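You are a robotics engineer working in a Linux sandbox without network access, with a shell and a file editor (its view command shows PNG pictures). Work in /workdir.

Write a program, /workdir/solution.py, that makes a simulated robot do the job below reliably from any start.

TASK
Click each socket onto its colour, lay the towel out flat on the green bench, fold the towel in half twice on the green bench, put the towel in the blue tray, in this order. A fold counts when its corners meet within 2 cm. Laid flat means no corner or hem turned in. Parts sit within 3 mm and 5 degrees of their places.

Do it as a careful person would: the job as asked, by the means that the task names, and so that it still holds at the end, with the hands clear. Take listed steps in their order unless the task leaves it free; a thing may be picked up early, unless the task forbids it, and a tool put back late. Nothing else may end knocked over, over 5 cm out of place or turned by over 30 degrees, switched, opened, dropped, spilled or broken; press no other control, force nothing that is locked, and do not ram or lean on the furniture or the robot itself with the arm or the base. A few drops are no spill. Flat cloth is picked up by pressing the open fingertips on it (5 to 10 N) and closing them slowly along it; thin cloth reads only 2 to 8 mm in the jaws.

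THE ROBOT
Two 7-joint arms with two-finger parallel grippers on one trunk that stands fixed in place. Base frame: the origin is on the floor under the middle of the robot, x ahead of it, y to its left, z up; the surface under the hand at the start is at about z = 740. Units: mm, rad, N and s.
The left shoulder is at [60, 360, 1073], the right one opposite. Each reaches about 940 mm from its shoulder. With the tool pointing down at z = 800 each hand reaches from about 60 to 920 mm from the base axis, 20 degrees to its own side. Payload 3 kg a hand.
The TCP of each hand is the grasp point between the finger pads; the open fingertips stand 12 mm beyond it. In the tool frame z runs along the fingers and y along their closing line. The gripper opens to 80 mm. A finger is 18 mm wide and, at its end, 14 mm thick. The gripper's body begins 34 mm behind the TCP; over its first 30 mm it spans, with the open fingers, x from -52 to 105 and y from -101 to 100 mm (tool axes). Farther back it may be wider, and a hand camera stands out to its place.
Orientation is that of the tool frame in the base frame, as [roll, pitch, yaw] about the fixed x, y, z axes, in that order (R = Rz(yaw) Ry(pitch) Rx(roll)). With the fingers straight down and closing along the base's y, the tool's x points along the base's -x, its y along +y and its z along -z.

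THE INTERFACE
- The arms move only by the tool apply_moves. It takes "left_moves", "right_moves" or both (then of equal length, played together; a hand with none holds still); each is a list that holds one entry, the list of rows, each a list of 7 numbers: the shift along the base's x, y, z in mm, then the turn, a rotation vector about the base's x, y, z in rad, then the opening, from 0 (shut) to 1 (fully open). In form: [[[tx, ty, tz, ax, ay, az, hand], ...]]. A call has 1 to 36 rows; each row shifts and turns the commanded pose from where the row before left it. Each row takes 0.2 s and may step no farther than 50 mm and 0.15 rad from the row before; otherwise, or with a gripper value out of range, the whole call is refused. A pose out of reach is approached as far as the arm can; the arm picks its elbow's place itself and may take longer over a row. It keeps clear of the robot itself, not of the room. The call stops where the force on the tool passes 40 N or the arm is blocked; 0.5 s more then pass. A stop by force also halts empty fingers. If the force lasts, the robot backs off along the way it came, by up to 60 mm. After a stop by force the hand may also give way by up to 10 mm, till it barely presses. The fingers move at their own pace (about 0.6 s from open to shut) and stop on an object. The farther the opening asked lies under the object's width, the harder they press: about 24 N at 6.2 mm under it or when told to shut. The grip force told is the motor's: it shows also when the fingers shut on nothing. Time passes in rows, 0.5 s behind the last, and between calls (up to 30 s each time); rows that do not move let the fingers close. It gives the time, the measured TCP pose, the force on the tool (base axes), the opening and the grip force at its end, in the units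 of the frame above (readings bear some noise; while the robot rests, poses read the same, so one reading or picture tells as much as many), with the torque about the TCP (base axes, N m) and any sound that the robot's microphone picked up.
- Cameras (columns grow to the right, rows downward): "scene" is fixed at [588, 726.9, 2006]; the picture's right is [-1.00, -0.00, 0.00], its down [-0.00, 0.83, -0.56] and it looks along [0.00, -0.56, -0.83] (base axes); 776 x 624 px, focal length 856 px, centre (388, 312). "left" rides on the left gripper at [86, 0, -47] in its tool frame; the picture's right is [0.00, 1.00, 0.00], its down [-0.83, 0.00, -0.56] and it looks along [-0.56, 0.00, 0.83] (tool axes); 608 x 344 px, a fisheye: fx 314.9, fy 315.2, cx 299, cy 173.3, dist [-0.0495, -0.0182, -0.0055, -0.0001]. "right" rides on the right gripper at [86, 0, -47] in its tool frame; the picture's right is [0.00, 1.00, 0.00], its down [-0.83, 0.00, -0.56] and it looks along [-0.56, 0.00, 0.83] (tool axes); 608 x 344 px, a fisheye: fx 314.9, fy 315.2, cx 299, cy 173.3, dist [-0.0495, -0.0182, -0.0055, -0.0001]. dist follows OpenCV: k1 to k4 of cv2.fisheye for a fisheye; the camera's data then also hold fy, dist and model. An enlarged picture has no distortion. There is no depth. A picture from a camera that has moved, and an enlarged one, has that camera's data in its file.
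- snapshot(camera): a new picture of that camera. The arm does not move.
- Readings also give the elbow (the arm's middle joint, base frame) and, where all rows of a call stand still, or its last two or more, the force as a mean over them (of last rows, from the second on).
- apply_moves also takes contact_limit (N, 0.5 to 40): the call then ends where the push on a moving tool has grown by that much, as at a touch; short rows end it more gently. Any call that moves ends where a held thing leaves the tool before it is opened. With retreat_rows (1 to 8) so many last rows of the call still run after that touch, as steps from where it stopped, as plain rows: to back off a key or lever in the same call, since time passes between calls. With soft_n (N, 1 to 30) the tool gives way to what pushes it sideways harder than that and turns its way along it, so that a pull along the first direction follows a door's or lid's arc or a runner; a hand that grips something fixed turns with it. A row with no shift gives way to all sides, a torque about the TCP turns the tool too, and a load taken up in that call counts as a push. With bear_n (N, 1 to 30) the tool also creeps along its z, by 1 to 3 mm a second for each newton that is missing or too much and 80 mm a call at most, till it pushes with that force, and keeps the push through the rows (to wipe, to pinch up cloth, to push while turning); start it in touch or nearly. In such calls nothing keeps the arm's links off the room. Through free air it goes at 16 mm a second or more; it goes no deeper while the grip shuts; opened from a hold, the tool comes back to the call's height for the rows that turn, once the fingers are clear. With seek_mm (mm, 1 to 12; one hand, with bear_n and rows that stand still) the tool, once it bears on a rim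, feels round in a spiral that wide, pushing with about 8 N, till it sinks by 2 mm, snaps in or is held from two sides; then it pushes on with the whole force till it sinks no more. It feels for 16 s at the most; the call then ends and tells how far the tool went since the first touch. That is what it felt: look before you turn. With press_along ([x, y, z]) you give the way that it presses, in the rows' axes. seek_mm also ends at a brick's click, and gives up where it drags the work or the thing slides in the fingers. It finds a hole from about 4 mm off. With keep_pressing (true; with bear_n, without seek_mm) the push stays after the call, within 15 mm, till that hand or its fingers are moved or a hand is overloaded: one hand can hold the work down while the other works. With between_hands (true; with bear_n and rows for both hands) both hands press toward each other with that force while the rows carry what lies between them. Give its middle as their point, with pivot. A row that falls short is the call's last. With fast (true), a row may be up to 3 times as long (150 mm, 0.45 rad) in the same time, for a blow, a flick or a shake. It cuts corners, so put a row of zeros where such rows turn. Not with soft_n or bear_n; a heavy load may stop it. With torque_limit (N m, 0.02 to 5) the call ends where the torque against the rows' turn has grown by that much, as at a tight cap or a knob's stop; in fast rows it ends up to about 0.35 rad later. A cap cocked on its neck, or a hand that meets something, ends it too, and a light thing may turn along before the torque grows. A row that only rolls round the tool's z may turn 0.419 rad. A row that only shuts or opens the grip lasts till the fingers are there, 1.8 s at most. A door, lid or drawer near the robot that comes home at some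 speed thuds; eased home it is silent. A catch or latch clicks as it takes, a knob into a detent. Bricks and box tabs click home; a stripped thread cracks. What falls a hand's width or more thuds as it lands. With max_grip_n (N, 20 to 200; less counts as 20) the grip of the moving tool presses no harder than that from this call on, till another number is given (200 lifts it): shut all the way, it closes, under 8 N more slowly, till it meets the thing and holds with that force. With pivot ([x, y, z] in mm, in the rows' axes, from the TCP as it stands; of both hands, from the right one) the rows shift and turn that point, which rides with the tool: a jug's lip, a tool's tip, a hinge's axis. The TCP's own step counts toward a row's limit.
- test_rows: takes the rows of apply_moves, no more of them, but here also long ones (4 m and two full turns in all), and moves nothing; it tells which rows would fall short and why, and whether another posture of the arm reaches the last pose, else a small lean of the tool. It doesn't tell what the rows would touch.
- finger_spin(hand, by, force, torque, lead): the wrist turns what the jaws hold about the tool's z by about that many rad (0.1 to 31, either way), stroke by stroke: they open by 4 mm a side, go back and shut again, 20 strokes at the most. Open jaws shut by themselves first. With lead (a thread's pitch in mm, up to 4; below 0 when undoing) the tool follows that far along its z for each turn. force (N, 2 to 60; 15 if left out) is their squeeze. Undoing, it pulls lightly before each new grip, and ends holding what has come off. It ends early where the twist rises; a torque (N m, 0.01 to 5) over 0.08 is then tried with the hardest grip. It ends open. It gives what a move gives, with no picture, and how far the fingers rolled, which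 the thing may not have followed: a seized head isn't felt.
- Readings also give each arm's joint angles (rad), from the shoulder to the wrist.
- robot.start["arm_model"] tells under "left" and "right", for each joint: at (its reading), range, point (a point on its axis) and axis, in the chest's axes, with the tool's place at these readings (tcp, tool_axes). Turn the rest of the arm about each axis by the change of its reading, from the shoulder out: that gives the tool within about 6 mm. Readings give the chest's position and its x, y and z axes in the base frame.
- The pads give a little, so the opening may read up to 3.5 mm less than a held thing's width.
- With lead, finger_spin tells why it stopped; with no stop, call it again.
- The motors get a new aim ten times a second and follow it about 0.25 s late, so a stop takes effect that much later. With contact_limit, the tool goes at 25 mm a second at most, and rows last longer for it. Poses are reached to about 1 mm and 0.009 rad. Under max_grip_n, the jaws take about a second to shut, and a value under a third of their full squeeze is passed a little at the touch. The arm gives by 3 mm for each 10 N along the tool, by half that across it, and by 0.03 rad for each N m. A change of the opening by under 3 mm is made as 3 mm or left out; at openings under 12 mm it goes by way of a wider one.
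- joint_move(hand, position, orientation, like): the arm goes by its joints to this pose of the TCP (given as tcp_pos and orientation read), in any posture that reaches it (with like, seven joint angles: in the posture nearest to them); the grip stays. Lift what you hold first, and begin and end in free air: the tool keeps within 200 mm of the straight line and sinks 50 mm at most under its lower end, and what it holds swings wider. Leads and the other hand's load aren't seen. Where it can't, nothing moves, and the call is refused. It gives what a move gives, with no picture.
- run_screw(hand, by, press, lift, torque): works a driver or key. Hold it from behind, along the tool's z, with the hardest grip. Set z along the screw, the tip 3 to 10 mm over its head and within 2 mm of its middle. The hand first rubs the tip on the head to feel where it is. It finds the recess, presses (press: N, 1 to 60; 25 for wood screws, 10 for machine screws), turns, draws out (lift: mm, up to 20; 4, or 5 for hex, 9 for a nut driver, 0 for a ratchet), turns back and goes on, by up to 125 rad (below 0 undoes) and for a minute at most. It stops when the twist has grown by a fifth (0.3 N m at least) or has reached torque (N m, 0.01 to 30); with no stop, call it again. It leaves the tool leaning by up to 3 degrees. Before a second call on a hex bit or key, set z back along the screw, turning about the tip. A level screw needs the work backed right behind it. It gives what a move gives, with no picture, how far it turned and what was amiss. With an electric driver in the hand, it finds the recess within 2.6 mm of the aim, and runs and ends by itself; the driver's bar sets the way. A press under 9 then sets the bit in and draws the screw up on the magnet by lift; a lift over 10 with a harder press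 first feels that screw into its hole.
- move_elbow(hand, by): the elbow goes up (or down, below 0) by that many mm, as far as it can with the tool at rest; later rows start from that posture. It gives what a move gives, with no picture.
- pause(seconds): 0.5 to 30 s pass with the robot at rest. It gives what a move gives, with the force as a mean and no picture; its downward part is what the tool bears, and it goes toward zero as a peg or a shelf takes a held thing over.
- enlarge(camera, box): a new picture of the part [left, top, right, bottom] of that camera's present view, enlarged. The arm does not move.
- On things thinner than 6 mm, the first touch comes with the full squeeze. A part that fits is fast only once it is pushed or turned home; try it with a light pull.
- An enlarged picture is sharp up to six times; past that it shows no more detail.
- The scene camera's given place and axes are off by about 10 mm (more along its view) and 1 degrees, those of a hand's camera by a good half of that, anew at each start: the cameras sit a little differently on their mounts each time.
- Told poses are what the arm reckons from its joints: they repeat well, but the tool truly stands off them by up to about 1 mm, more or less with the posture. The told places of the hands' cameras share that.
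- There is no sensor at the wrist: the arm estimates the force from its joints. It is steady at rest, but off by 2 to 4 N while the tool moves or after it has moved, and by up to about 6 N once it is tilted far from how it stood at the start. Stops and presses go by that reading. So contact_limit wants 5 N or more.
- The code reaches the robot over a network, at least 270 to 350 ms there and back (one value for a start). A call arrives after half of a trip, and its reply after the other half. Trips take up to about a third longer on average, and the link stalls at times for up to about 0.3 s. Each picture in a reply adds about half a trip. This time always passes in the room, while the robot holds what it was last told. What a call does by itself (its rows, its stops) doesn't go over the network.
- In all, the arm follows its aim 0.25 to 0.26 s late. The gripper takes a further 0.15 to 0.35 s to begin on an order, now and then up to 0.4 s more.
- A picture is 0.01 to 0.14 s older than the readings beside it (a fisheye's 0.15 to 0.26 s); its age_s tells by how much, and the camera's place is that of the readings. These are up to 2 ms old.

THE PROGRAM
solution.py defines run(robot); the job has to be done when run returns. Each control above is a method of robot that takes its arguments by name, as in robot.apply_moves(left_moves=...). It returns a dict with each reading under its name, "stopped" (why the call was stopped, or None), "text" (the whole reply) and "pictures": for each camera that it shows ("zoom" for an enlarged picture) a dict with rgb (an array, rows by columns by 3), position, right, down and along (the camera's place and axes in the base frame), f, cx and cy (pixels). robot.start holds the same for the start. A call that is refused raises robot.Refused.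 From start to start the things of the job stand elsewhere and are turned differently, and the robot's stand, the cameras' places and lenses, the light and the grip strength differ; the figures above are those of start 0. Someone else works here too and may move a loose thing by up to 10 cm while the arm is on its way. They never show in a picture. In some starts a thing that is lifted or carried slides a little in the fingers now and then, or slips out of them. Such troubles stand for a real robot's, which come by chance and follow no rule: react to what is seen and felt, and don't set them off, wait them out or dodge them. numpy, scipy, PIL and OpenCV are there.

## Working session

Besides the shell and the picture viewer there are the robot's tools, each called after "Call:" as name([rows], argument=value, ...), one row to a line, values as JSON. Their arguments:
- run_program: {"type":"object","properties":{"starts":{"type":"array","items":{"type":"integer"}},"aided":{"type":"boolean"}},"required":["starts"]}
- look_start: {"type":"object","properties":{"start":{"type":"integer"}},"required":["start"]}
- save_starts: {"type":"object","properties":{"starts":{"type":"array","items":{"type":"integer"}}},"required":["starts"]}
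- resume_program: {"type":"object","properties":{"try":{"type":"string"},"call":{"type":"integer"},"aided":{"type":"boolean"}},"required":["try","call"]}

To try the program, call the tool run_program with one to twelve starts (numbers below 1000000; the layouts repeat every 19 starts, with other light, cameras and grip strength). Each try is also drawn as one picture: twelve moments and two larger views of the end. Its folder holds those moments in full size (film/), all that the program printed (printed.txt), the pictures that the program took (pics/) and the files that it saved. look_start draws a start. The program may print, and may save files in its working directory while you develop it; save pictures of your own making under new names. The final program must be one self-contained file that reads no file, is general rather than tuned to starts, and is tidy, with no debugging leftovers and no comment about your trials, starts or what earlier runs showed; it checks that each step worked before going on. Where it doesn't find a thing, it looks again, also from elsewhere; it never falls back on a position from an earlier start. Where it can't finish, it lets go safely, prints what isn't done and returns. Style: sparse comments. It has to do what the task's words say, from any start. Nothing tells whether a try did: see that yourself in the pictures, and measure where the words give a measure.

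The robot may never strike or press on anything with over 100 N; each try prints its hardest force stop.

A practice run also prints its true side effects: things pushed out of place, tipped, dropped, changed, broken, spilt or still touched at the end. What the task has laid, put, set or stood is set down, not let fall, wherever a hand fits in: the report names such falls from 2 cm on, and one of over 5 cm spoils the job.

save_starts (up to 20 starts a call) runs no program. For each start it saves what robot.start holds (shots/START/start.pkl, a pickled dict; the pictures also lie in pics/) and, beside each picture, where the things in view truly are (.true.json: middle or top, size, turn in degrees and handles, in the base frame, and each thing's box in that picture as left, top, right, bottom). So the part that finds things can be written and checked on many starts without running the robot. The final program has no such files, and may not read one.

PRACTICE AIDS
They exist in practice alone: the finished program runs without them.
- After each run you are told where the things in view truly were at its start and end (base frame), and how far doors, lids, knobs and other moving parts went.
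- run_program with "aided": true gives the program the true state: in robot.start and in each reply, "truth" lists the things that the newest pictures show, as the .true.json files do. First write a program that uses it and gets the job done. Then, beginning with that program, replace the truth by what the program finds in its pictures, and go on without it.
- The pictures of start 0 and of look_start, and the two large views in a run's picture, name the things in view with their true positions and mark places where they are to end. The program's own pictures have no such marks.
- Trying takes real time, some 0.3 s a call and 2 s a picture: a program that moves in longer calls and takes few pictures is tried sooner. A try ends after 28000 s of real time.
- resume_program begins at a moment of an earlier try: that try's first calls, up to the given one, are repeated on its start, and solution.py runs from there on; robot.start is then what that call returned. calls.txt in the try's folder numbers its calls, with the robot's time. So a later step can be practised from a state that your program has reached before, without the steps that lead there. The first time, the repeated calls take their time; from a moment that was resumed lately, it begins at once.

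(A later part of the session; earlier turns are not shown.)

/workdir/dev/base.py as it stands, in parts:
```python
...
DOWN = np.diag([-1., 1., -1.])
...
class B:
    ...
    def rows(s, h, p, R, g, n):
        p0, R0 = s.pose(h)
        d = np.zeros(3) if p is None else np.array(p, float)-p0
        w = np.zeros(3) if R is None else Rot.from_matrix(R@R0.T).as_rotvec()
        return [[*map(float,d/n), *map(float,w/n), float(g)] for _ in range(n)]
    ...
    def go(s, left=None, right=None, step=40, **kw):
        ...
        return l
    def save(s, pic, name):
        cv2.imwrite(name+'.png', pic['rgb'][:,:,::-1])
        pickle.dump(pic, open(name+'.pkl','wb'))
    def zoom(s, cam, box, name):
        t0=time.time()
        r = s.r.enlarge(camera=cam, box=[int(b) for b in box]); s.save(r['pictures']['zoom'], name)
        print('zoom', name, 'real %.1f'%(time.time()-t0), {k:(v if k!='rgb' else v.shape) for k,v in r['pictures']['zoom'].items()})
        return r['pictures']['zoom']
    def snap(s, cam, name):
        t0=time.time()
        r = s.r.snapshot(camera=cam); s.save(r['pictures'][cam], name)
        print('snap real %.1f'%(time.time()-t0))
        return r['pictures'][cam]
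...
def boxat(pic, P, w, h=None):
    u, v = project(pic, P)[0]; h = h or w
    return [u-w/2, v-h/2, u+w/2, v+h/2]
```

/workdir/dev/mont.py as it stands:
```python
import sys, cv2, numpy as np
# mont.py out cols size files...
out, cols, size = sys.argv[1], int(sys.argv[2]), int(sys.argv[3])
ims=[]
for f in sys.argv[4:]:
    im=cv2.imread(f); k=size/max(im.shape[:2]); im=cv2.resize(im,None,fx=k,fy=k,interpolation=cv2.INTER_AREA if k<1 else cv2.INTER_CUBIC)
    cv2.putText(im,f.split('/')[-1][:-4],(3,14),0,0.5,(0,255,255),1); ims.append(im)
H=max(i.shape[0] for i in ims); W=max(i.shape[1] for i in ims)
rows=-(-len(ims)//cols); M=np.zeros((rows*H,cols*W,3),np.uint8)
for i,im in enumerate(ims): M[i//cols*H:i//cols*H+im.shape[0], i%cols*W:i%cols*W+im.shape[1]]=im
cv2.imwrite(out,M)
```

View /workdir/dev/v.png

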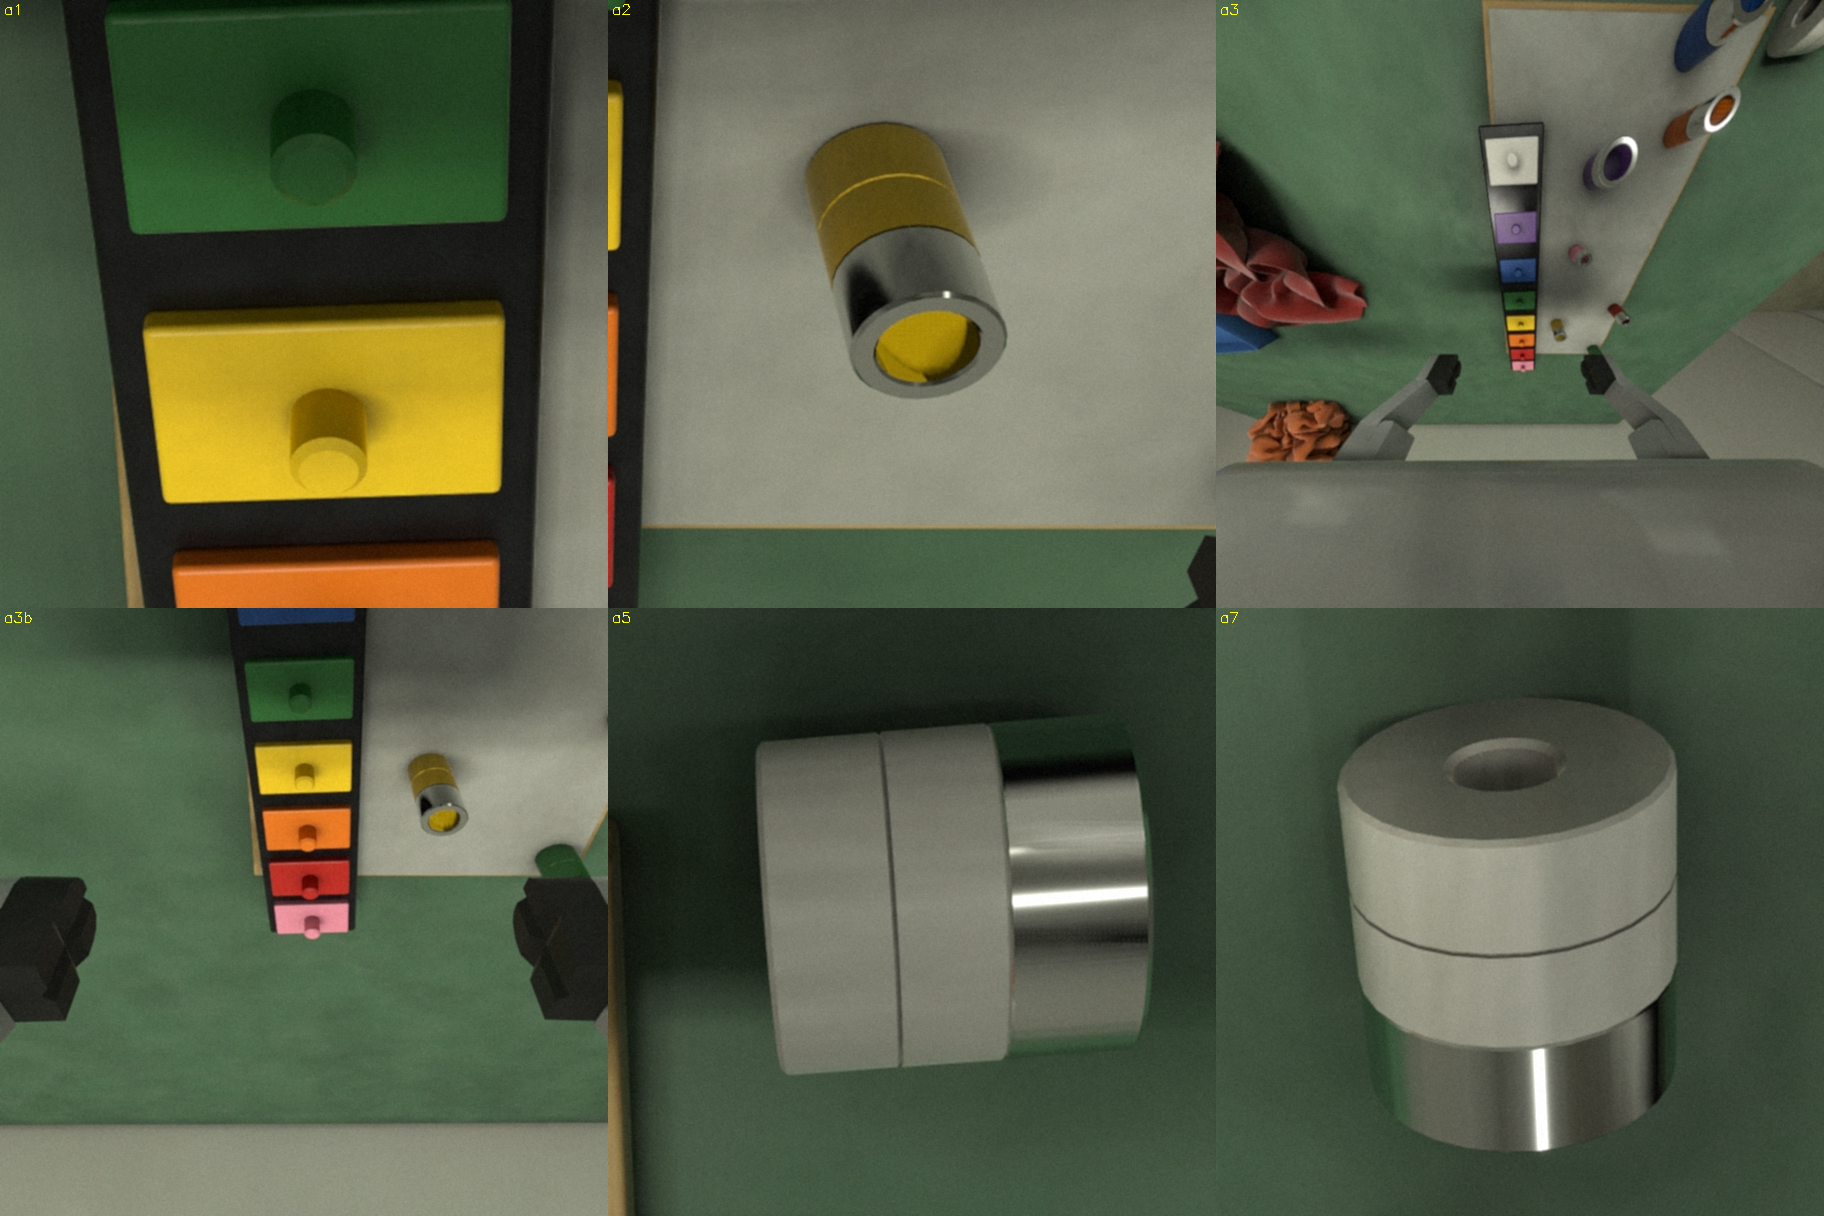

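```bash
cd /workdir; python3 - <<'EOF'
import re
s=open('dev/base.py').read()
s=s.replace("""        r = s.r.enlarge(camera=cam, box=[int(b) for b in box])""","""        W,H=(776,624) if cam=='scene' else (608,344)
        box=np.clip(box,0,[W,H,W,H])
        r = s.r.enlarge(camera=cam, box=[int(b) for b in box])""")
s=s.replace("""{k:(v if k!='rgb' else v.shape) for k,v in r['pictures']['zoom'].items()})""","""[t for t in r.get('truth',[]) if t['name']=='towel'])""")
open('dev/base.py','w').write(s)
EOF
cat dev/base.py > solution.py; cat >> solution.py <<'EOF'
def towel(r): return [t for t in r['truth'] if t['name']=='towel'][0]
def run(robot):
    b = B(robot)
    t = towel(robot.start); c=np.array(t['centre'])
    b.go(left=([450,400,1000], DOWN), right=([c[0]-80,c[1],980], DOWN))
    p = b.snap('right','a0')
    b.zoom('right', boxat(p,c,280), 'a1')
    k=np.array(t['own_corners'][3]); d=(c-k)[:2]; d/=np.linalg.norm(d)
    g=k[:2]+d*20
    b.go(right=([*g,800], DOWN,0.5))
    b.go(right=([*g,745], DOWN,0.5), contact_limit=6, step=10)
    t0=time.time()
    b.last=robot.apply_moves(right_moves=[[[0,0,0,0,0,0,x] for x in (0.5,0.5,0.4,0.3,0.2,0.1,0,0,0)]], bear_n=7); b.open['right']=0
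    print(time.time()-t0, b.last['text'])
    b.zoom('right', [150,170,450,344], 'a2')
    b.go(right=([*g,850], DOWN))
    b.zoom('right', [100,50,500,344], 'a3')
    b.go(right=([550,-100,1220], DOWN))
    b.last=robot.pause(seconds=2)
    p = b.snap('scene','a4')
    b.zoom('scene', boxat(p,[550,-100,1000],450), 'a5')
    b.zoom('right', [100,50,500,344], 'a6')
    b.go(right=([550,-100,1150], DOWN))
    b.go(right=([650,-100,1050], DOWN))
    b.go(right=([400,-100,770], DOWN))
    b.go(right=([400,-100,770], DOWN,0.6))
    b.go(right=([450,-100,1050], DOWN,1))
    b.zoom('right', [130,0,474,344], 'a7')
    b.zoom('scene', boxat(p,[550,-100,750],300), 'a8')
EOF
```

```text
(no output)
```

Call:
run_program(starts=[7], aided=true)

```text
start 7: the program ran to its end; ended at 37 s after 21 calls; force stops 0; side effects: none; picture: runs/003_start7/film.png
truly, at the start (base frame, mm): socket rail middle [557.0, 156.0, 763.0], turned -97.0 degrees; banded socket middle [556.0, 210.0, 768.0], turned 107.0 degrees; banded socket middle [682.0, 209.0, 768.0], turned -20.0 degrees; banded socket middle [636.0, 276.0, 768.0], turned 40.0 degrees; banded socket middle [676.0, 288.0, 768.0], turned -67.0 degrees; banded socket middle [722.0, 249.0, 768.0], turned -139.0 degrees; banded socket middle [627.0, 209.0, 768.0], turned -10.0 degrees; banded socket middle [399.0, 252.0, 768.0], turned -150.0 degrees; banded socket middle [548.0, 288.0, 768.0], turned 127.0 degrees; towel middle [534.0, -50.0, 761.0], its own corners [[547.0, -87.0, 741.0], [635.0, -8.0, 742.0], [557.0, 22.0, 741.0], [451.0, -161.0, 743.0]], 21% lying open; green bench top [770.0, -110.0, 740.0], turned -90.0 degrees; towel tray top [578.0, -475.0, 744.0], turned -117.0 degrees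; socket board middle [565.0, 214.0, 746.0], turned -97.0 degrees; blue tray middle [578.0, -475.0, 755.0], turned -117.0 degrees
truly, at the end (base frame, mm): socket rail middle [557.0, 156.0, 763.0], turned -97.0 degrees; banded socket middle [556.0, 210.0, 768.0], turned 107.0 degrees; banded socket middle [682.0, 209.0, 768.0], turned -20.0 degrees; banded socket middle [636.0, 276.0, 768.0], turned 40.0 degrees; banded socket middle [676.0, 288.0, 768.0], turned -67.0 degrees; banded socket middle [722.0, 249.0, 768.0], turned -139.0 degrees; banded socket middle [627.0, 209.0, 768.0], turned -10.0 degrees; banded socket middle [399.0, 252.0, 768.0], turned -150.0 degrees; banded socket middle [548.0, 288.0, 768.0], turned 127.0 degrees; towel middle [532.0, -52.0, 760.0], its own corners [[547.0, -87.0, 741.0], [634.0, -9.0, 743.0], [554.0, 26.0, 741.0], [446.0, -169.0, 749.0]], 23% lying open; green bench top [770.0, -110.0, 740.0], turned -90.0 degrees; towel tray top [578.0, -475.0, 744.0], turned -117.0 degrees; socket board middle [565.0, 214.0, 746.0], turned -97.0 degrees
 3.141], [-1.4, 1.2, -0.1], 0.0, 9.3)} stopped in row 3 (right hand): the held thing left the tool; the commanded pose is now the measured one []
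zoom a3 real 1.1 [{'name': 'towel', 'centre': [532.0, -52.0, 760.0], 'corners': [[407.0, -67.0, 743.0], [446.0, -169.0, 749.0], [618.0, -97.0, 757.0], [603.0, 27.0, 741.0]], 'top_z': 817.0, 'own_corners': [[547.0, -87.0, 741.0], [634.0, -9.0, 743.0], [554.0, 26.0, 741.0], [446.0, -169.0, 749.0]], 'lies_open': 0.23}]
go n=10 real 1.8 clock 21.7 {'right': ([550.1, -100.1, 1220.4], [-3.138, -0.003, 3.141], [-0.2, 0.2, 0.4], 0.0, 9.4)} None []
snap real 0.9
zoom a5 real 0.9 [{'name': 'towel', 'centre': [532.0, -52.0, 760.0], 'corners': [[407.0, -67.0, 743.0], [446.0, -169.0, 749.0], [618.0, -97.0, 757.0], [603.0, 27.0, 741.0]], 'top_z': 817.0, 'own_corners': [[547.0, -87.0, 741.0], [634.0, -9.0, 743.0], [554.0, 26.0, 741.0], [446.0, -169.0, 749.0]], 'lies_open': 0.23}]
zoom a6 real 1.1 [{'name': 'towel', 'centre': [532.0, -52.0, 760.0], 'corners': [[407.0, -67.0, 743.0], [446.0, -169.0, 749.0], [618.0, -97.0, 757.0], [603.0, 27.0, 741.0]], 'top_z': 817.0, 'own_corners': [[547.0, -87.0, 741.0], [634.0, -9.0, 743.0], [554.0, 26.0, 741.0], [446.0, -169.0, 749.0]], 'lies_open': 0.23}]
go n=2 real 0.9 clock 27.4 {'right': ([550.1, -99.9, 1149.5], [3.136, -0.002, -3.142], [-0.2, 0.3, 0.5], 0.0, 9.1)} None []
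go n=4 real 1.0 clock 29.1 {'right': ([649.7, -100.0, 1051.4], [-3.142, 0.004, -3.141], [-2.1, 0.3, 1.5], 0.0, 9.0)} None []
go n=10 real 1.7 clock 32.0 {'right': ([398.9, -100.2, 769.7], [-3.142, 0.005, -3.141], [-0.7, -1.0, -0.7], 0.0, 9.4)} None []
go n=1 real 1.1 clock 33.6 {'right': ([400.7, -99.6, 770.1], [-3.138, -0.004, -3.14], [-0.1, 0.5, -0.2], 47.6, 0.2)} None []
go n=8 real 1.3 clock 36.0 {'right': ([449.7, -100.3, 1050.2], [-3.14, 0.0, 3.142], [-2.7, 1.4, -0.3], 79.4, 0.0)} None []
zoom a7 real 1.0 [{'name': 'towel', 'centre': [532.0, -52.0, 760.0], 'corners': [[407.0, -67.0, 743.0], [446.0, -169.0, 749.0], [618.0, -97.0, 757.0], [603.0, 27.0, 741.0]], 'top_z': 817.0, 'own_corners': [[547.0, -87.0, 741.0], [634.0, -9.0, 743.0], [554.0, 26.0, 741.0], [446.0, -169.0, 749.0]], 'lies_open': 0.23}]
zoom a8 real 0.8 [{'name': 'towel', 'centre': [532.0, -52.0, 760.0], 'corners': [[407.0, -67.0, 743.0], [446.0, -169.0, 749.0], [618.0, -97.0, 757.0], [603.0, 27.0, 741.0]], 'top_z': 817.0, 'own_corners': [[547.0, -87.0, 741.0], [634.0, -9.0, 743.0], [554.0, 26.0, 741.0], [446.0, -169.0, 749.0]], 'lies_open': 0.23}]
```

```bash
cd /workdir/runs/003_start7; grep -v "^zoom" printed.txt | cut -c1-220 | head -32;  python3 ../../dev/mont.py ../../dev/v.png 2 608 a1.png a2.png a3.png a5.png
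```

```text
go n=5 real 0.9 clock 1.7 {'left': ([449.7, 399.9, 999.8], [-3.14, 0.0, -3.142], [0.6, 0.2, -1.6], 80.1, 0.1), 'right': ([453.8, -49.9, 979.9], [-3.14, 0.002, 3.14], [-1.0, -0.5, -0.3], 80.1, 0.0)} None []
snap real 1.0
go n=6 real 1.0 clock 4.8 {'right': ([462.4, -144.9, 799.9], [3.14, 0.0, -3.142], [-1.2, 1.5, 0.2], 39.9, 0.0)} None []
go n=6 real 2.5 clock 7.8 {'right': ([463.8, -144.5, 753.9], [3.14, 0.0, -3.142], [-1.2, -0.6, 2.8], 39.9, 0.0)} stopped in row 6 (right hand): the force on the tool changed by as much as was asked; the commanded pose no
16.311885833740234 clock: 16.2
left_tcp_pos: [449.6, 400.1, 999.9]
left_orientation: [-3.141, 0.0, -3.14]
left_wrist_force: [0.3, 0.6, -1.3]
left_mean force: [0.38, 0.73, -1.28]
left_moment: [-0.16, -0.06, 0.03]
left_gripper_width: 80.1
left_grip_force: 0.0
left_joint angles: [-0.04, -0.379, -0.065, 2.665, -0.031, 0.853, -0.079]
left_elbow: [19.9, 363.9, 1397.0]
right_tcp_pos: [464.2, -144.8, 753.7]
right_orientation: [3.135, 0.002, -3.141]
right_wrist_force: [-2.5, 0.8, 7.0]
right_mean force: [-2.37, 0.38, 6.68]
right_moment: [0.07, -0.06, -0.03]
right_gripper_width: 8.4
right_grip_force: 3.3
right_joint angles: [0.342, 0.459, 0.106, 2.485, -0.209, 0.201, 0.641]
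right_elbow: [257.9, -279.9, 1319.8]
right joints allow a turn about the tool's z of: [2.443, -4.887]
chest position: [-0.1, 0.0, 1072.9]
chest axes: [[1.0, 0.0, 0.0001], [0.0, 1.0, -0.0001], [-0.0001, 0.0001, 1.0]]
go n=3 real 3.2 clock 18.2 {'right': ([461.9, -146.0, 845.2], [-3.138, -0.002, 3.141], [-1.4, 1.2, -0.1], 0.0, 9.3)} stopped in row 3 (right hand): the held thing left the tool; the commanded pose is now the measured one
go n=10 real 1.8 clock 21.7 {'right': ([550.1, -100.1, 1220.4], [-3.138, -0.003, 3.141], [-0.2, 0.2, 0.4], 0.0, 9.4)} None []
snap real 0.9
go n=2 real 0.9 clock 27.4 {'right': ([550.1, -99.9, 1149.5], [3.136, -0.002, -3.142], [-0.2, 0.3, 0.5], 0.0, 9.1)} None []
go n=4 real 1.0 clock 29.1 {'right': ([649.7, -100.0, 1051.4], [-3.142, 0.004, -3.141], [-2.1, 0.3, 1.5], 0.0, 9.0)} None []
go n=10 real 1.7 clock 32.0 {'right': ([398.9, -100.2, 769.7], [-3.142, 0.005, -3.141], [-0.7, -1.0, -0.7], 0.0, 9.4)} None []
```

View /workdir/dev/v.png

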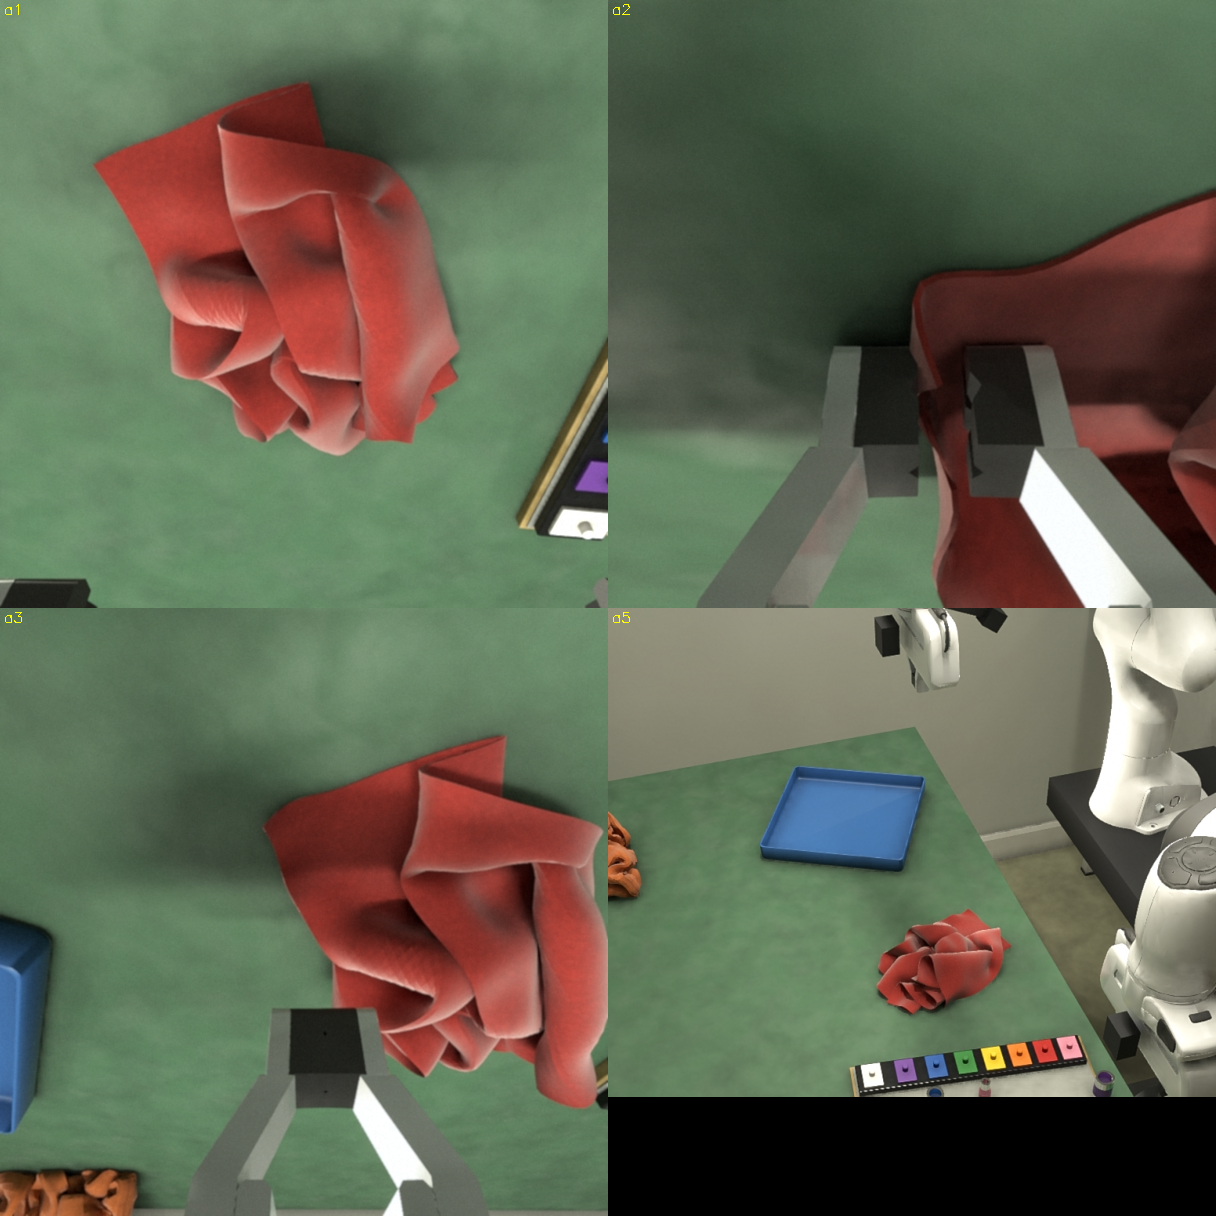

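```bash
cd /workdir; python3 - <<'EOF'
s=open('dev/base.py').read()
s=s.replace("""[t for t in r.get('truth',[]) if t['name']=='towel'])""","""[(t['own_corners'],t['lies_open']) for t in r.get('truth',[]) if t['name']=='towel']); s.truth=r.get('truth')""")
s=s.replace("""    def save(s, pic""","""    def raw(s, h, rows, **kw):
        t0=time.time()
        s.last = l = s.r.apply_moves(**{h+'_moves':[[list(map(float,r)) for r in rows]]}, **kw); s.open[h]=rows[-1][6]
        print('raw n=%d real %.1f clock %.1f'%(len(rows),time.time()-t0,l['clock']), l[h+'_tcp_pos'],l[h+'_wrist_force'],'w',l[h+'_gripper_width'],'F',l[h+'_grip_force'], l['stopped'], [x for x in l['text'].split('\\n') if ': [' not in x and not x.startswith(('clock','left_','right_'))])
        return l
    def save(s, pic""")
open('dev/base.py','w').write(s)
EOF
cat dev/base.py > solution.py; cat >> solution.py <<'EOF'
def towel(r): return [t for t in r if t['name']=='towel'][0]
Z=[0,0,0,0,0,0]
def run(robot):
    b = B(robot)
    t = towel(robot.start['truth']); c=np.array(t['centre'])
    b.go(left=([450,400,1000], DOWN), right=([c[0]-80,c[1],980], DOWN))
    b.raw('right',[Z+[0]]); b.raw('right',[Z+[0]]*3); b.raw('right',[Z+[1]])
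    k=np.array(t['own_corners'][3]); d=(c-k)[:2]; d/=np.linalg.norm(d)
    g=k[:2]+d*30
    b.go(right=([*g,800], DOWN,0.6))
    b.go(right=([*g,745], DOWN,0.6), contact_limit=6, step=10)
    b.raw('right',[Z+[x] for x in (0.6,0.5,0.4,0.3,0.2,0.1,0,0,0)], bear_n=6)
    b.zoom('right', [150,170,450,344], 'a1')
    b.raw('right',[Z+[0]]*5)
    b.raw('right',[[0,0,1,0,0,0,0]]*3+[Z+[0]]*3)
    b.zoom('right', [150,170,450,344], 'a2')
    b.go(right=([*g,850], DOWN),step=20)
    b.zoom('right', [100,50,500,344], 'a3')
    b.go(right=([550,-100,1220], DOWN))
    b.last=robot.pause(seconds=2)
    p = b.snap('scene','a4')
    b.zoom('scene', boxat(p,[550,-100,1000],450), 'a5')
    b.zoom('right', [100,50,500,344], 'a6')
    b.go(right=([720,-100,1150], DOWN))
    b.go(right=([420,-100,770], DOWN),step=25)
    b.go(right=([420,-100,770], DOWN,0.6))
    b.go(right=([450,-100,1050], DOWN,1))
    b.zoom('right', [130,0,474,344], 'a7')
    b.zoom('scene', boxat(p,[550,-100,750],300), 'a8')
EOF
```

```text
(no output)
```

Call:
run_program(starts=[7,4,8,12], aided=true)

```text
start 7: the program ran to its end; ended at 41 s after 24 calls; force stops 0; side effects: none; picture: runs/004_start7/film.png
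truly, at the start (base frame, mm): socket rail middle [557.0, 156.0, 763.0], turned -97.0 degrees; banded socket middle [556.0, 210.0, 768.0], turned 107.0 degrees; banded socket middle [682.0, 209.0, 768.0], turned -20.0 degrees; banded socket middle [636.0, 276.0, 768.0], turned 40.0 degrees; banded socket middle [676.0, 288.0, 768.0], turned -67.0 degrees; banded socket middle [722.0, 249.0, 768.0], turned -139.0 degrees; banded socket middle [627.0, 209.0, 768.0], turned -10.0 degrees; banded socket middle [399.0, 252.0, 768.0], turned -150.0 degrees; banded socket middle [548.0, 288.0, 768.0], turned 127.0 degrees; towel middle [534.0, -50.0, 761.0], its own corners [[547.0, -87.0, 741.0], [635.0, -8.0, 742.0], [557.0, 22.0, 741.0], [451.0, -161.0, 743.0]], 21% lying open; green bench top [770.0, -110.0, 740.0], turned -90.0 degrees; towel tray top [578.0, -475.0, 744.0], turned -117.0 degrees; socket board middle [565.0, 214.0, 746.0], turned -97.0 degrees; blue tray middle [578.0, -475.0, 755.0], turned -117.0 degrees
truly, at the end (base frame, mm): socket rail middle [557.0, 156.0, 763.0], turned -97.0 degrees; banded socket middle [556.0, 210.0, 768.0], turned 107.0 degrees; banded socket middle [682.0, 209.0, 768.0], turned -20.0 degrees; banded socket middle [636.0, 276.0, 768.0], turned 40.0 degrees; banded socket middle [676.0, 288.0, 768.0], turned -67.0 degrees; banded socket middle [722.0, 249.0, 768.0], turned -139.0 degrees; banded socket middle [627.0, 209.0, 768.0], turned -10.0 degrees; banded socket middle [399.0, 252.0, 768.0], turned -150.0 degrees; banded socket middle [548.0, 288.0, 768.0], turned 127.0 degrees; towel middle [602.0, -81.0, 756.0], its own corners [[666.0, -89.0, 762.0], [619.0, 14.0, 743.0], [624.0, -87.0, 741.0], [389.0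, -94.0, 741.0]], 28% lying open; green bench top [770.0, -110.0, 740.0], turned -90.0 degrees; towel tray top [578.0, -475.0, 744.0], turned -117.0 degrees; socket board middle [565.0, 214.0, 746.0], turned -97.0 degrees
0.0, 980.0] [-1.5, -0.5, 0.1] w 0.0 F 22.0 None []
raw n=3 real 1.0 clock 5.0 [454.0, -50.0, 980.0] [-1.6, -0.5, 0.1] w 0.0 F 22.1 None []
raw n=1 real 1.0 clock 6.6 [454.0, -50.0, 980.0] [-1.6, -0.7, 0.1] w 80.1 F 0.0 None []
go n=6 real 2.0 clock 8.7 {'right': ([469.2, -137.1, 800.1], [-3.141, 0.0, -3.142], [-1.9, 1.4, 0.4], 47.9, 0.1)} None []
go n=6 real 4.2 clock 11.7 {'right': ([469.4, -137.2, 753.9], [3.14, 0.0, 3.14], [-0.8, 0.9, 2.4], 47.9, 0.1)} stopped in row 6 (right hand): the force on the tool changed by as much as was asked; the commanded pose now lies on the row's line, as far along as the tool got []
raw n=9 real 9.3 clock 14.8 [469.7, -136.7, 753.8] [-3.7, 2.1, 8.8] w 2.8 F 23.2 None []
zoom a1 real 2.0 [([[547.0, -87.0, 741.0], [634.0, -11.0, 744.0], [553.0, 26.0, 741.0], [452.0, -137.0, 743.0]], 0.21)]
raw n=5 real 5.1 clock 17.1 [469.3, -136.5, 753.7] [-3.2, 1.6, 7.4] w 2.8 F 23.2 None []
raw n=6 real 5.3 clock 19.2 [469.1, -137.2, 754.0] [-1.1, 0.6, 0.6] w 2.8 F 23.5 None []
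zoom a2 real 1.7 [([[547.0, -87.0, 741.0], [634.0, -11.0, 744.0], [552.0, 26.0, 741.0], [451.0, -138.0, 743.0]], 0.21)]
go n=5 real 5.0 clock 21.5 {'right': ([468.7, -137.2, 849.7], [3.14, 0.0, -3.138], [-0.6, 0.3, -0.6], 2.8, 22.8)} None []
zoom a3 real 1.7 [([[548.0, -87.0, 741.0], [633.0, -13.0, 745.0], [554.0, 26.0, 741.0], [451.0, -137.0, 839.0]], 0.23)]
go n=10 real 7.4 clock 24.9 {'right': ([549.9, -100.5, 1219.5], [3.14, 0.002, 3.136], [-1.1, 1.1, -0.8], 2.8, 23.2)} None []
snap real 1.5
zoom a5 real 2.0 [([[555.0, -111.0, 893.0], [567.0, -14.0, 741.0], [494.0, -124.0, 873.0], [532.0, -101.0, 1209.0]], 0.14)]
zoom a6 real 2.2 [([[553.0, -110.0, 893.0], [567.0, -14.0, 741.0], [496.0, -124.0, 873.0], [532.0, -101.0, 1209.0]], 0.14)]
go n=5 real 4.9 clock 31.1 {'right': ([720.3, -99.0, 1150.8], [-3.14, 0.0, 3.138], [-1.8, 2.4, -0.2], 2.8, 23.3)} None []
go n=20 real 14.7 clock 35.9 {'right': ([419.4, -101.9, 769.8], [-3.14, -0.002, -3.136], [-1.3, 0.6, 1.4], 2.8, 23.8)} None []
go n=1 real 4.8 clock 37.6 {'right': ([420.3, -99.6, 770.1], [-3.14, -0.002, 3.136], [-1.3, -0.5, 0.2], 47.9, 0.1)} None []
go n=8 real 3.2 clock 40.1 {'right': ([449.8, -101.2, 1049.9], [-3.141, 0.002, -3.138], [-1.1, -0.2, -0.6], 80.1, 0.1)} None []
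zoom a7 real 1.2 [([[666.0, -89.0, 762.0], [619.0, 14.0, 743.0], [624.0, -87.0, 741.0], [389.0, -94.0, 741.0]], 0.28)]
zoom a8 real 1.0 [([[666.0, -89.0, 762.0], [619.0, 14.0, 743.0], [624.0, -87.0, 741.0], [389.0, -94.0, 741.0]], 0.28)]

start 4: the program ran to its end; ended at 43 s after 24 calls; force stops 0; side effects: none; picture: runs/004_start4/film.png
truly, at the start (base frame, mm): socket rail middle [569.0, 243.0, 763.0], turned -87.0 degrees; banded socket middle [532.0, 304.0, 768.0], turned 173.0 degrees; banded socket middle [628.0, 431.0, 748.0], turned 1.0 degrees; banded socket middle [425.0, 311.0, 768.0], turned -70.0 degrees; banded socket middle [446.0, 351.0, 768.0], turned -159.0 degrees; banded socket middle [721.0, 376.0, 768.0], turned -176.0 degrees; banded socket middle [406.0, 359.0, 768.0], turned -88.0 degrees; banded socket middle [606.0, 336.0, 768.0], turned -67.0 degrees; banded socket middle [547.0, 383.0, 768.0], turned 80.0 degrees; towel middle [607.0, -27.0, 760.0], its own corners [[644.0, -54.0, 741.0], [656.0, 58.0, 755.0], [557.0, 36.0, 741.0], [592.0, -166.0, 741.0]], 25% lying open; green bench top [770.0, -10.0, 740.0], turned -90.0 degrees; towel tray top [612.0, -366.0, 744.0], turned -97.0 degrees; socket board middle [566.0, 301.0, 746.0], turned -87.0 degrees; blue tray middle [612.0, -366.0, 755.0], turned -97.0 degrees
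truly, at the end (base frame, mm): socket rail middle [569.0, 243.0, 763.0], turned -87.0 degrees; banded socket middle [532.0, 304.0, 768.0], turned 173.0 degrees; banded socket middle [628.0, 431.0, 748.0], turned 1.0 degrees; banded socket middle [425.0, 311.0, 768.0], turned -70.0 degrees; banded socket middle [446.0, 351.0, 768.0], turned -159.0 degrees; banded socket middle [721.0, 376.0, 768.0], turned -176.0 degrees; banded socket middle [406.0, 359.0, 768.0], turned -88.0 degrees; banded socket middle [606.0, 336.0, 768.0], turned -67.0 degrees; banded socket middle [547.0, 383.0, 768.0], turned 80.0 degrees; towel middle [578.0, -118.0, 757.0], its own corners [[663.0, -24.0, 747.0], [586.0, -137.0, 743.0], [654.0, -124.0, 755.0], [423.0, -122.0, 760.0]], 27% lying open; green bench top [770.0, -10.0, 740.0], turned -90.0 degrees; towel tray top [612.0, -366.0, 744.0], turned -97.0 degrees; socket board middle [566.0, 301.0, 746.0], turned -87.0 degrees; blue tray middle [612.0, -366.0, 755.0], turned -97.0 degrees
80.1] [0.0, -0.1, 0.0] w 0.0 F 16.2 None []
raw n=3 real 1.0 clock 4.5 [526.9, -27.8, 980.1] [0.0, -0.1, 0.0] w 0.0 F 16.3 None []
raw n=1 real 1.1 clock 6.2 [526.9, -27.8, 980.1] [0.0, 0.0, 0.0] w 79.5 F 0.0 None []
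go n=6 real 1.9 clock 8.2 {'right': ([595.2, -135.5, 801.2], [3.14, -0.004, 3.136], [0.5, 1.0, 0.7], 47.7, 0.1)} None []
go n=6 real 5.0 clock 11.4 {'right': ([595.8, -136.3, 755.8], [-3.14, 0.002, -3.141], [0.1, 0.6, 2.5], 47.7, 0.8)} stopped in row 6 (right hand): the force on the tool changed by as much as was asked; the commanded pose now lies on the row's line, as far along as the tool got []
raw n=9 real 10.6 clock 15.4 [595.6, -136.2, 755.6] [-0.2, -0.6, 6.2] w 2.7 F 14.7 None []
zoom a1 real 1.8 [([[644.0, -54.0, 741.0], [656.0, 59.0, 756.0], [558.0, 36.0, 741.0], [592.0, -151.0, 741.0]], 0.26)]
raw n=5 real 5.0 clock 17.9 [595.6, -136.2, 755.6] [-0.2, -0.6, 6.1] w 2.7 F 15.0 None []
raw n=6 real 4.9 clock 20.0 [595.6, -136.4, 756.0] [0.9, 0.1, 1.2] w 2.7 F 15.5 None []
zoom a2 real 1.8 [([[644.0, -54.0, 741.0], [656.0, 59.0, 756.0], [558.0, 36.0, 741.0], [592.0, -151.0, 741.0]], 0.25)]
go n=5 real 4.9 clock 22.4 {'right': ([594.4, -136.3, 850.1], [-3.138, -0.006, -3.14], [-0.1, 0.6, -0.4], 2.7, 13.8)} None []
zoom a3 real 1.8 [([[644.0, -54.0, 741.0], [656.0, 59.0, 758.0], [558.0, 37.0, 741.0], [591.0, -148.0, 828.0]], 0.27)]
go n=10 real 7.5 clock 25.8 {'right': ([550.5, -101.0, 1220.9], [-3.138, -0.002, -3.138], [0.8, 0.1, -1.0], 2.7, 14.6)} None []
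snap real 1.6
zoom a5 real 2.0 [([[593.0, -61.0, 874.0], [541.0, -143.0, 741.0], [571.0, -86.0, 896.0], [547.0, -112.0, 1198.0]], 0.13)]
zoom a6 real 2.2 [([[592.0, -59.0, 874.0], [541.0, -143.0, 741.0], [572.0, -86.0, 896.0], [547.0, -112.0, 1198.0]], 0.13)]
go n=5 real 5.0 clock 32.3 {'right': ([720.1, -99.4, 1149.2], [3.138, -0.002, 3.138], [1.1, 0.5, 0.0], 2.7, 14.0)} None []
go n=20 real 14.2 clock 37.2 {'right': ([420.2, -99.6, 770.1], [3.14, 0.004, -3.142], [0.8, -0.1, -0.1], 2.7, 14.6)} None []
go n=1 real 3.9 clock 38.9 {'right': ([419.9, -99.7, 769.3], [3.141, 0.002, -3.142], [1.0, 0.5, -0.5], 47.4, 0.1)} None []
go n=8 real 3.9 clock 41.3 {'right': ([449.9, -100.4, 1051.0], [3.141, 0.004, -3.142], [1.0, 0.6, -0.9], 79.5, 0.0)} None []
zoom a7 real 1.3 [([[663.0, -24.0, 747.0], [586.0, -137.0, 743.0], [654.0, -124.0, 755.0], [423.0, -122.0, 760.0]], 0.27)]
zoom a8 real 1.0 [([[663.0, -24.0, 747.0], [586.0, -137.0, 743.0], [654.0, -124.0, 755.0], [423.0, -122.0, 760.0]], 0.27)]

start 8: the program ran to its end; ended at 43 s after 24 calls; force stops 0; side effects: none; picture: runs/004_start8/film.png
truly, at the start (base frame, mm): socket rail middle [530.0, 171.0, 763.0], turned -86.0 degrees; banded socket middle [654.0, 311.0, 768.0], turned -67.0 degrees; banded socket middle [584.0, 243.0, 768.0], turned -169.0 degrees; banded socket middle [455.0, 341.0, 749.0], turned 173.0 degrees; banded socket middle [523.0, 311.0, 768.0], turned 80.0 degrees; banded socket middle [414.0, 241.0, 768.0], turned -178.0 degrees; banded socket middle [468.0, 245.0, 768.0], turned -106.0 degrees; banded socket middle [537.0, 247.0, 768.0], turned -105.0 degrees; banded socket middle [363.0, 229.0, 768.0], turned 33.0 degrees; towel middle [508.0, -52.0, 761.0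], its own corners [[525.0, -86.0, 741.0], [611.0, -30.0, 751.0], [531.0, 43.0, 741.0], [410.0, -160.0, 741.0]], 25% lying open; green bench top [720.0, -110.0, 740.0], turned -90.0 degrees; towel tray top [496.0, -450.0, 744.0], turned -96.0 degrees; socket board middle [526.0, 229.0, 746.0], turned -86.0 degrees; blue tray middle [496.0, -450.0, 755.0], turned -96.0 degrees
truly, at the end (base frame, mm): socket rail middle [530.0, 171.0, 763.0], turned -86.0 degrees; banded socket middle [654.0, 311.0, 768.0], turned -67.0 degrees; banded socket middle [584.0, 243.0, 768.0], turned -169.0 degrees; banded socket middle [455.0, 341.0, 749.0], turned 173.0 degrees; banded socket middle [523.0, 311.0, 768.0], turned 80.0 degrees; banded socket middle [414.0, 241.0, 768.0], turned -178.0 degrees; banded socket middle [468.0, 245.0, 768.0], turned -106.0 degrees; banded socket middle [537.0, 247.0, 768.0], turned -105.0 degrees; banded socket middle [363.0, 229.0, 768.0], turned 33.0 degrees; towel middle [604.0, -100.0, 760.0], its own corners [[662.0, -109.0, 773.0], [601.0, -18.0, 741.0], [624.0, -176.0, 741.0], [389.0, -102.0, 751.0]], 26% lying open; green bench top [720.0, -110.0, 740.0], turned -90.0 degrees; towel tray top [496.0, -450.0, 744.0], turned -96.0 degrees; socket board middle [526.0, 229.0, 746.0], turned -86.0 degrees
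, 980.1] [1.2, 1.4, 0.8] w 0.0 F 30.0 None []
raw n=3 real 0.8 clock 5.1 [427.6, -52.4, 980.1] [1.2, 1.5, 0.8] w 0.0 F 30.6 None []
raw n=1 real 1.5 clock 6.7 [427.6, -52.4, 980.1] [1.2, 1.4, 0.8] w 80.0 F 0.0 None []
go n=5 real 1.6 clock 8.5 {'right': ([430.3, -137.5, 800.2], [3.14, -0.004, -3.14], [-0.8, 0.7, 1.1], 48.0, 0.0)} None []
go n=6 real 4.8 clock 11.6 {'right': ([430.7, -137.7, 754.1], [3.138, -0.002, -3.14], [-0.4, 1.1, 1.0], 48.1, 0.1)} stopped in row 6 (right hand): the force on the tool changed by as much as was asked; the commanded pose now lies on the row's line, as far along as the tool got []
raw n=9 real 8.9 clock 15.4 [431.5, -137.5, 753.9] [-1.7, 0.2, 6.0] w 2.5 F 43.8 None []
zoom a1 real 1.8 [([[525.0, -86.0, 741.0], [611.0, -30.0, 752.0], [531.0, 43.0, 741.0], [405.0, -141.0, 741.0]], 0.25)]
raw n=5 real 4.7 clock 17.6 [431.5, -137.5, 753.9] [-1.7, 0.2, 5.9] w 2.5 F 43.6 None []
raw n=6 real 4.7 clock 19.6 [430.7, -137.6, 754.2] [0.6, 1.9, 2.6] w 2.5 F 44.1 None []
zoom a2 real 1.6 [([[525.0, -86.0, 741.0], [611.0, -30.0, 752.0], [531.0, 43.0, 741.0], [404.0, -141.0, 741.0]], 0.25)]
go n=5 real 4.9 clock 21.9 {'right': ([430.0, -137.6, 849.8], [-3.137, 0.0, 3.14], [-0.8, 1.7, -1.9], 2.5, 44.1)} None []
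zoom a3 real 2.0 [([[525.0, -86.0, 741.0], [610.0, -31.0, 753.0], [525.0, 43.0, 741.0], [404.0, -141.0, 836.0]], 0.25)]
go n=10 real 8.6 clock 25.3 {'right': ([550.1, -100.4, 1219.7], [3.141, -0.005, -3.141], [-1.5, 1.8, -2.5], 2.5, 44.4)} None []
snap real 1.4
zoom a5 real 1.9 [([[576.0, -109.0, 916.0], [551.0, -29.0, 747.0], [529.0, -124.0, 866.0], [524.0, -104.0, 1206.0]], 0.13)]
zoom a6 real 2.1 [([[576.0, -112.0, 916.0], [556.0, -29.0, 747.0], [529.0, -126.0, 866.0], [524.0, -104.0, 1206.0]], 0.13)]
go n=5 real 6.4 clock 32.1 {'right': ([719.7, -99.3, 1150.7], [3.14, 0.002, -3.14], [-0.9, 1.2, -1.5], 2.5, 43.8)} None []
go n=20 real 17.8 clock 37.7 {'right': ([419.8, -99.4, 769.8], [3.14, 0.002, -3.14], [0.2, 0.5, 0.3], 2.5, 43.9)} None []
go n=1 real 4.1 clock 39.4 {'right': ([420.3, -100.0, 770.8], [-3.138, -0.002, 3.141], [1.4, 0.1, -0.5], 47.6, 0.1)} None []
go n=8 real 2.9 clock 41.8 {'right': ([450.1, -100.1, 1049.7], [3.14, -0.003, -3.14], [-0.8, 0.7, -2.4], 79.6, 0.1)} None []
zoom a7 real 1.1 [([[662.0, -109.0, 773.0], [601.0, -18.0, 741.0], [624.0, -176.0, 741.0], [389.0, -102.0, 751.0]], 0.26)]
zoom a8 real 1.2 [([[662.0, -109.0, 773.0], [601.0, -18.0, 741.0], [624.0, -176.0, 741.0], [389.0, -102.0, 751.0]], 0.26)]

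start 12: the program ran to its end; ended at 51 s after 24 calls; force stops 0; side effects: none; picture: runs/004_start12/film.png
truly, at the start (base frame, mm): socket rail middle [565.0, 262.0, 763.0], turned -90.0 degrees; banded socket middle [462.0, 336.0, 768.0], turned 36.0 degrees; banded socket middle [661.0, 420.0, 756.0], turned 141.0 degrees; banded socket middle [523.0, 403.0, 768.0], turned -17.0 degrees; banded socket middle [564.0, 388.0, 768.0], turned 135.0 degrees; banded socket middle [674.0, 348.0, 768.0], turned -11.0 degrees; banded socket middle [501.0, 340.0, 768.0], turned 178.0 degrees; banded socket middle [592.0, 338.0, 768.0], turned 162.0 degrees; banded socket middle [474.0, 450.0, 754.0], turned 6.0 degrees; towel middle [560.0, 15.0, 761.0], its own corners [[579.0, -23.0, 741.0], [658.0, 60.0, 743.0], [544.0, 85.0, 741.0], [452.0, -111.0, 741.0]], 29% lying open; green bench top [770.0, -10.0, 740.0], turned -90.0 degrees; towel tray top [566.0, -374.0, 744.0], turned -56.0 degrees; socket board middle [565.0, 320.0, 746.0], turned -90.0 degrees; blue tray middle [566.0, -374.0, 755.0], turned -56.0 degrees
truly, at the end (base frame, mm): socket rail middle [565.0, 262.0, 763.0], turned -90.0 degrees; banded socket middle [462.0, 336.0, 768.0], turned 36.0 degrees; banded socket middle [661.0, 420.0, 756.0], turned 141.0 degrees; banded socket middle [523.0, 403.0, 768.0], turned -17.0 degrees; banded socket middle [564.0, 388.0, 768.0], turned 135.0 degrees; banded socket middle [674.0, 348.0, 768.0], turned -11.0 degrees; banded socket middle [501.0, 340.0, 768.0], turned 178.0 degrees; banded socket middle [592.0, 338.0, 768.0], turned 162.0 degrees; banded socket middle [474.0, 450.0, 754.0], turned 6.0 degrees; towel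 middle [614.0, -82.0, 757.0], its own corners [[642.0, -123.0, 741.0], [622.0, -23.0, 741.0], [613.0, -102.0, 741.0], [391.0, -96.0, 749.0]], 32% lying open; green bench top [770.0, -10.0, 740.0], turned -90.0 degrees; towel tray top [566.0, -374.0, 744.0], turned -56.0 degrees; socket board middle [565.0, 320.0, 746.0], turned -90.0 degrees; blue tray middle [566.0, -374.0, 755.0], turned -56.0 degrees
6] [-1.2, -1.7, -0.6] w 0.0 F 26.3 None []
raw n=3 real 1.0 clock 6.6 [480.0, 14.8, 979.6] [-0.9, -2.0, -0.3] w 0.0 F 26.4 None []
raw n=1 real 1.2 clock 8.5 [480.0, 14.7, 979.6] [-1.0, -2.0, -0.5] w 80.0 F 0.0 None []
go n=6 real 1.5 clock 10.6 {'right': ([470.8, -88.6, 800.5], [3.14, 0.0, -3.141], [-1.0, -0.1, -1.4], 47.8, 0.0)} None []
go n=6 real 3.3 clock 13.7 {'right': ([472.7, -88.2, 754.0], [3.14, 0.0, -3.141], [-0.6, 0.5, 2.1], 48.0, 0.3)} stopped in row 6 (right hand): the force on the tool changed by as much as was asked; the commanded pose now lies on the row's line, as far along as the tool got []
raw n=9 real 21.2 clock 22.0 [472.9, -87.1, 753.8] [0.8, -1.0, 5.5] w 2.6 F 34.3 None []
zoom a1 real 2.4 [([[579.0, -23.0, 741.0], [657.0, 60.0, 744.0], [542.0, 85.0, 741.0], [455.0, -87.0, 742.0]], 0.28)]
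raw n=5 real 4.2 clock 24.4 [472.9, -87.1, 753.8] [0.8, -1.1, 5.3] w 2.6 F 33.7 None []
raw n=6 real 4.8 clock 26.5 [472.5, -88.0, 753.9] [0.6, 0.1, 2.4] w 2.6 F 34.4 None []
zoom a2 real 1.6 [([[579.0, -23.0, 741.0], [657.0, 60.0, 744.0], [542.0, 85.0, 741.0], [455.0, -88.0, 742.0]], 0.28)]
go n=5 real 5.8 clock 29.1 {'right': ([471.3, -87.9, 849.3], [-3.138, -0.002, 3.138], [0.7, -0.4, 0.4], 2.6, 33.9)} None []
zoom a3 real 2.3 [([[579.0, -23.0, 741.0], [656.0, 59.0, 745.0], [545.0, 61.0, 741.0], [453.0, -88.0, 837.0]], 0.28)]
go n=10 real 10.3 clock 32.6 {'right': ([550.0, -100.2, 1220.8], [-3.138, 0.002, -3.137], [-0.7, -1.9, -1.0], 2.6, 33.7)} None []
snap real 2.1
zoom a5 real 2.0 [([[536.0, -141.0, 896.0], [578.0, -19.0, 741.0], [487.0, -130.0, 877.0], [532.0, -100.0, 1208.0]], 0.15)]
zoom a6 real 2.1 [([[539.0, -143.0, 897.0], [578.0, -19.0, 741.0], [490.0, -131.0, 876.0], [532.0, -100.0, 1208.0]], 0.14)]
go n=5 real 6.1 clock 39.9 {'right': ([720.1, -100.1, 1150.5], [-3.14, -0.002, -3.142], [-0.8, 1.3, -1.4], 2.6, 34.2)} None []
go n=20 real 16.3 clock 45.6 {'right': ([420.9, -100.0, 769.0], [-3.14, -0.004, -3.142], [-0.6, -0.3, -1.3], 2.6, 34.1)} None []
go n=1 real 4.4 clock 47.4 {'right': ([419.1, -100.2, 770.8], [3.138, 0.009, 3.142], [-1.1, -0.3, 0.2], 47.8, 0.1)} None []
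go n=8 real 3.8 clock 49.9 {'right': ([450.5, -100.5, 1050.3], [3.14, 0.002, -3.14], [-0.4, 2.1, -0.2], 79.8, 0.0)} None []
zoom a7 real 1.1 [([[642.0, -123.0, 741.0], [622.0, -23.0, 741.0], [613.0, -102.0, 741.0], [391.0, -96.0, 749.0]], 0.32)]
zoom a8 real 1.0 [([[642.0, -123.0, 741.0], [622.0, -23.0, 741.0], [613.0, -102.0, 741.0], [391.0, -96.0, 749.0]], 0.32)]
```

```bash
cd /workdir/runs/; python3 ../dev/mont.py ../dev/v.png 4 400 004_start{7,4,8,12}/a2.png 004_start{7,4,8,12}/a5.png 004_start{7,4,8,12}/a7.png
```

```text
(no output)
```

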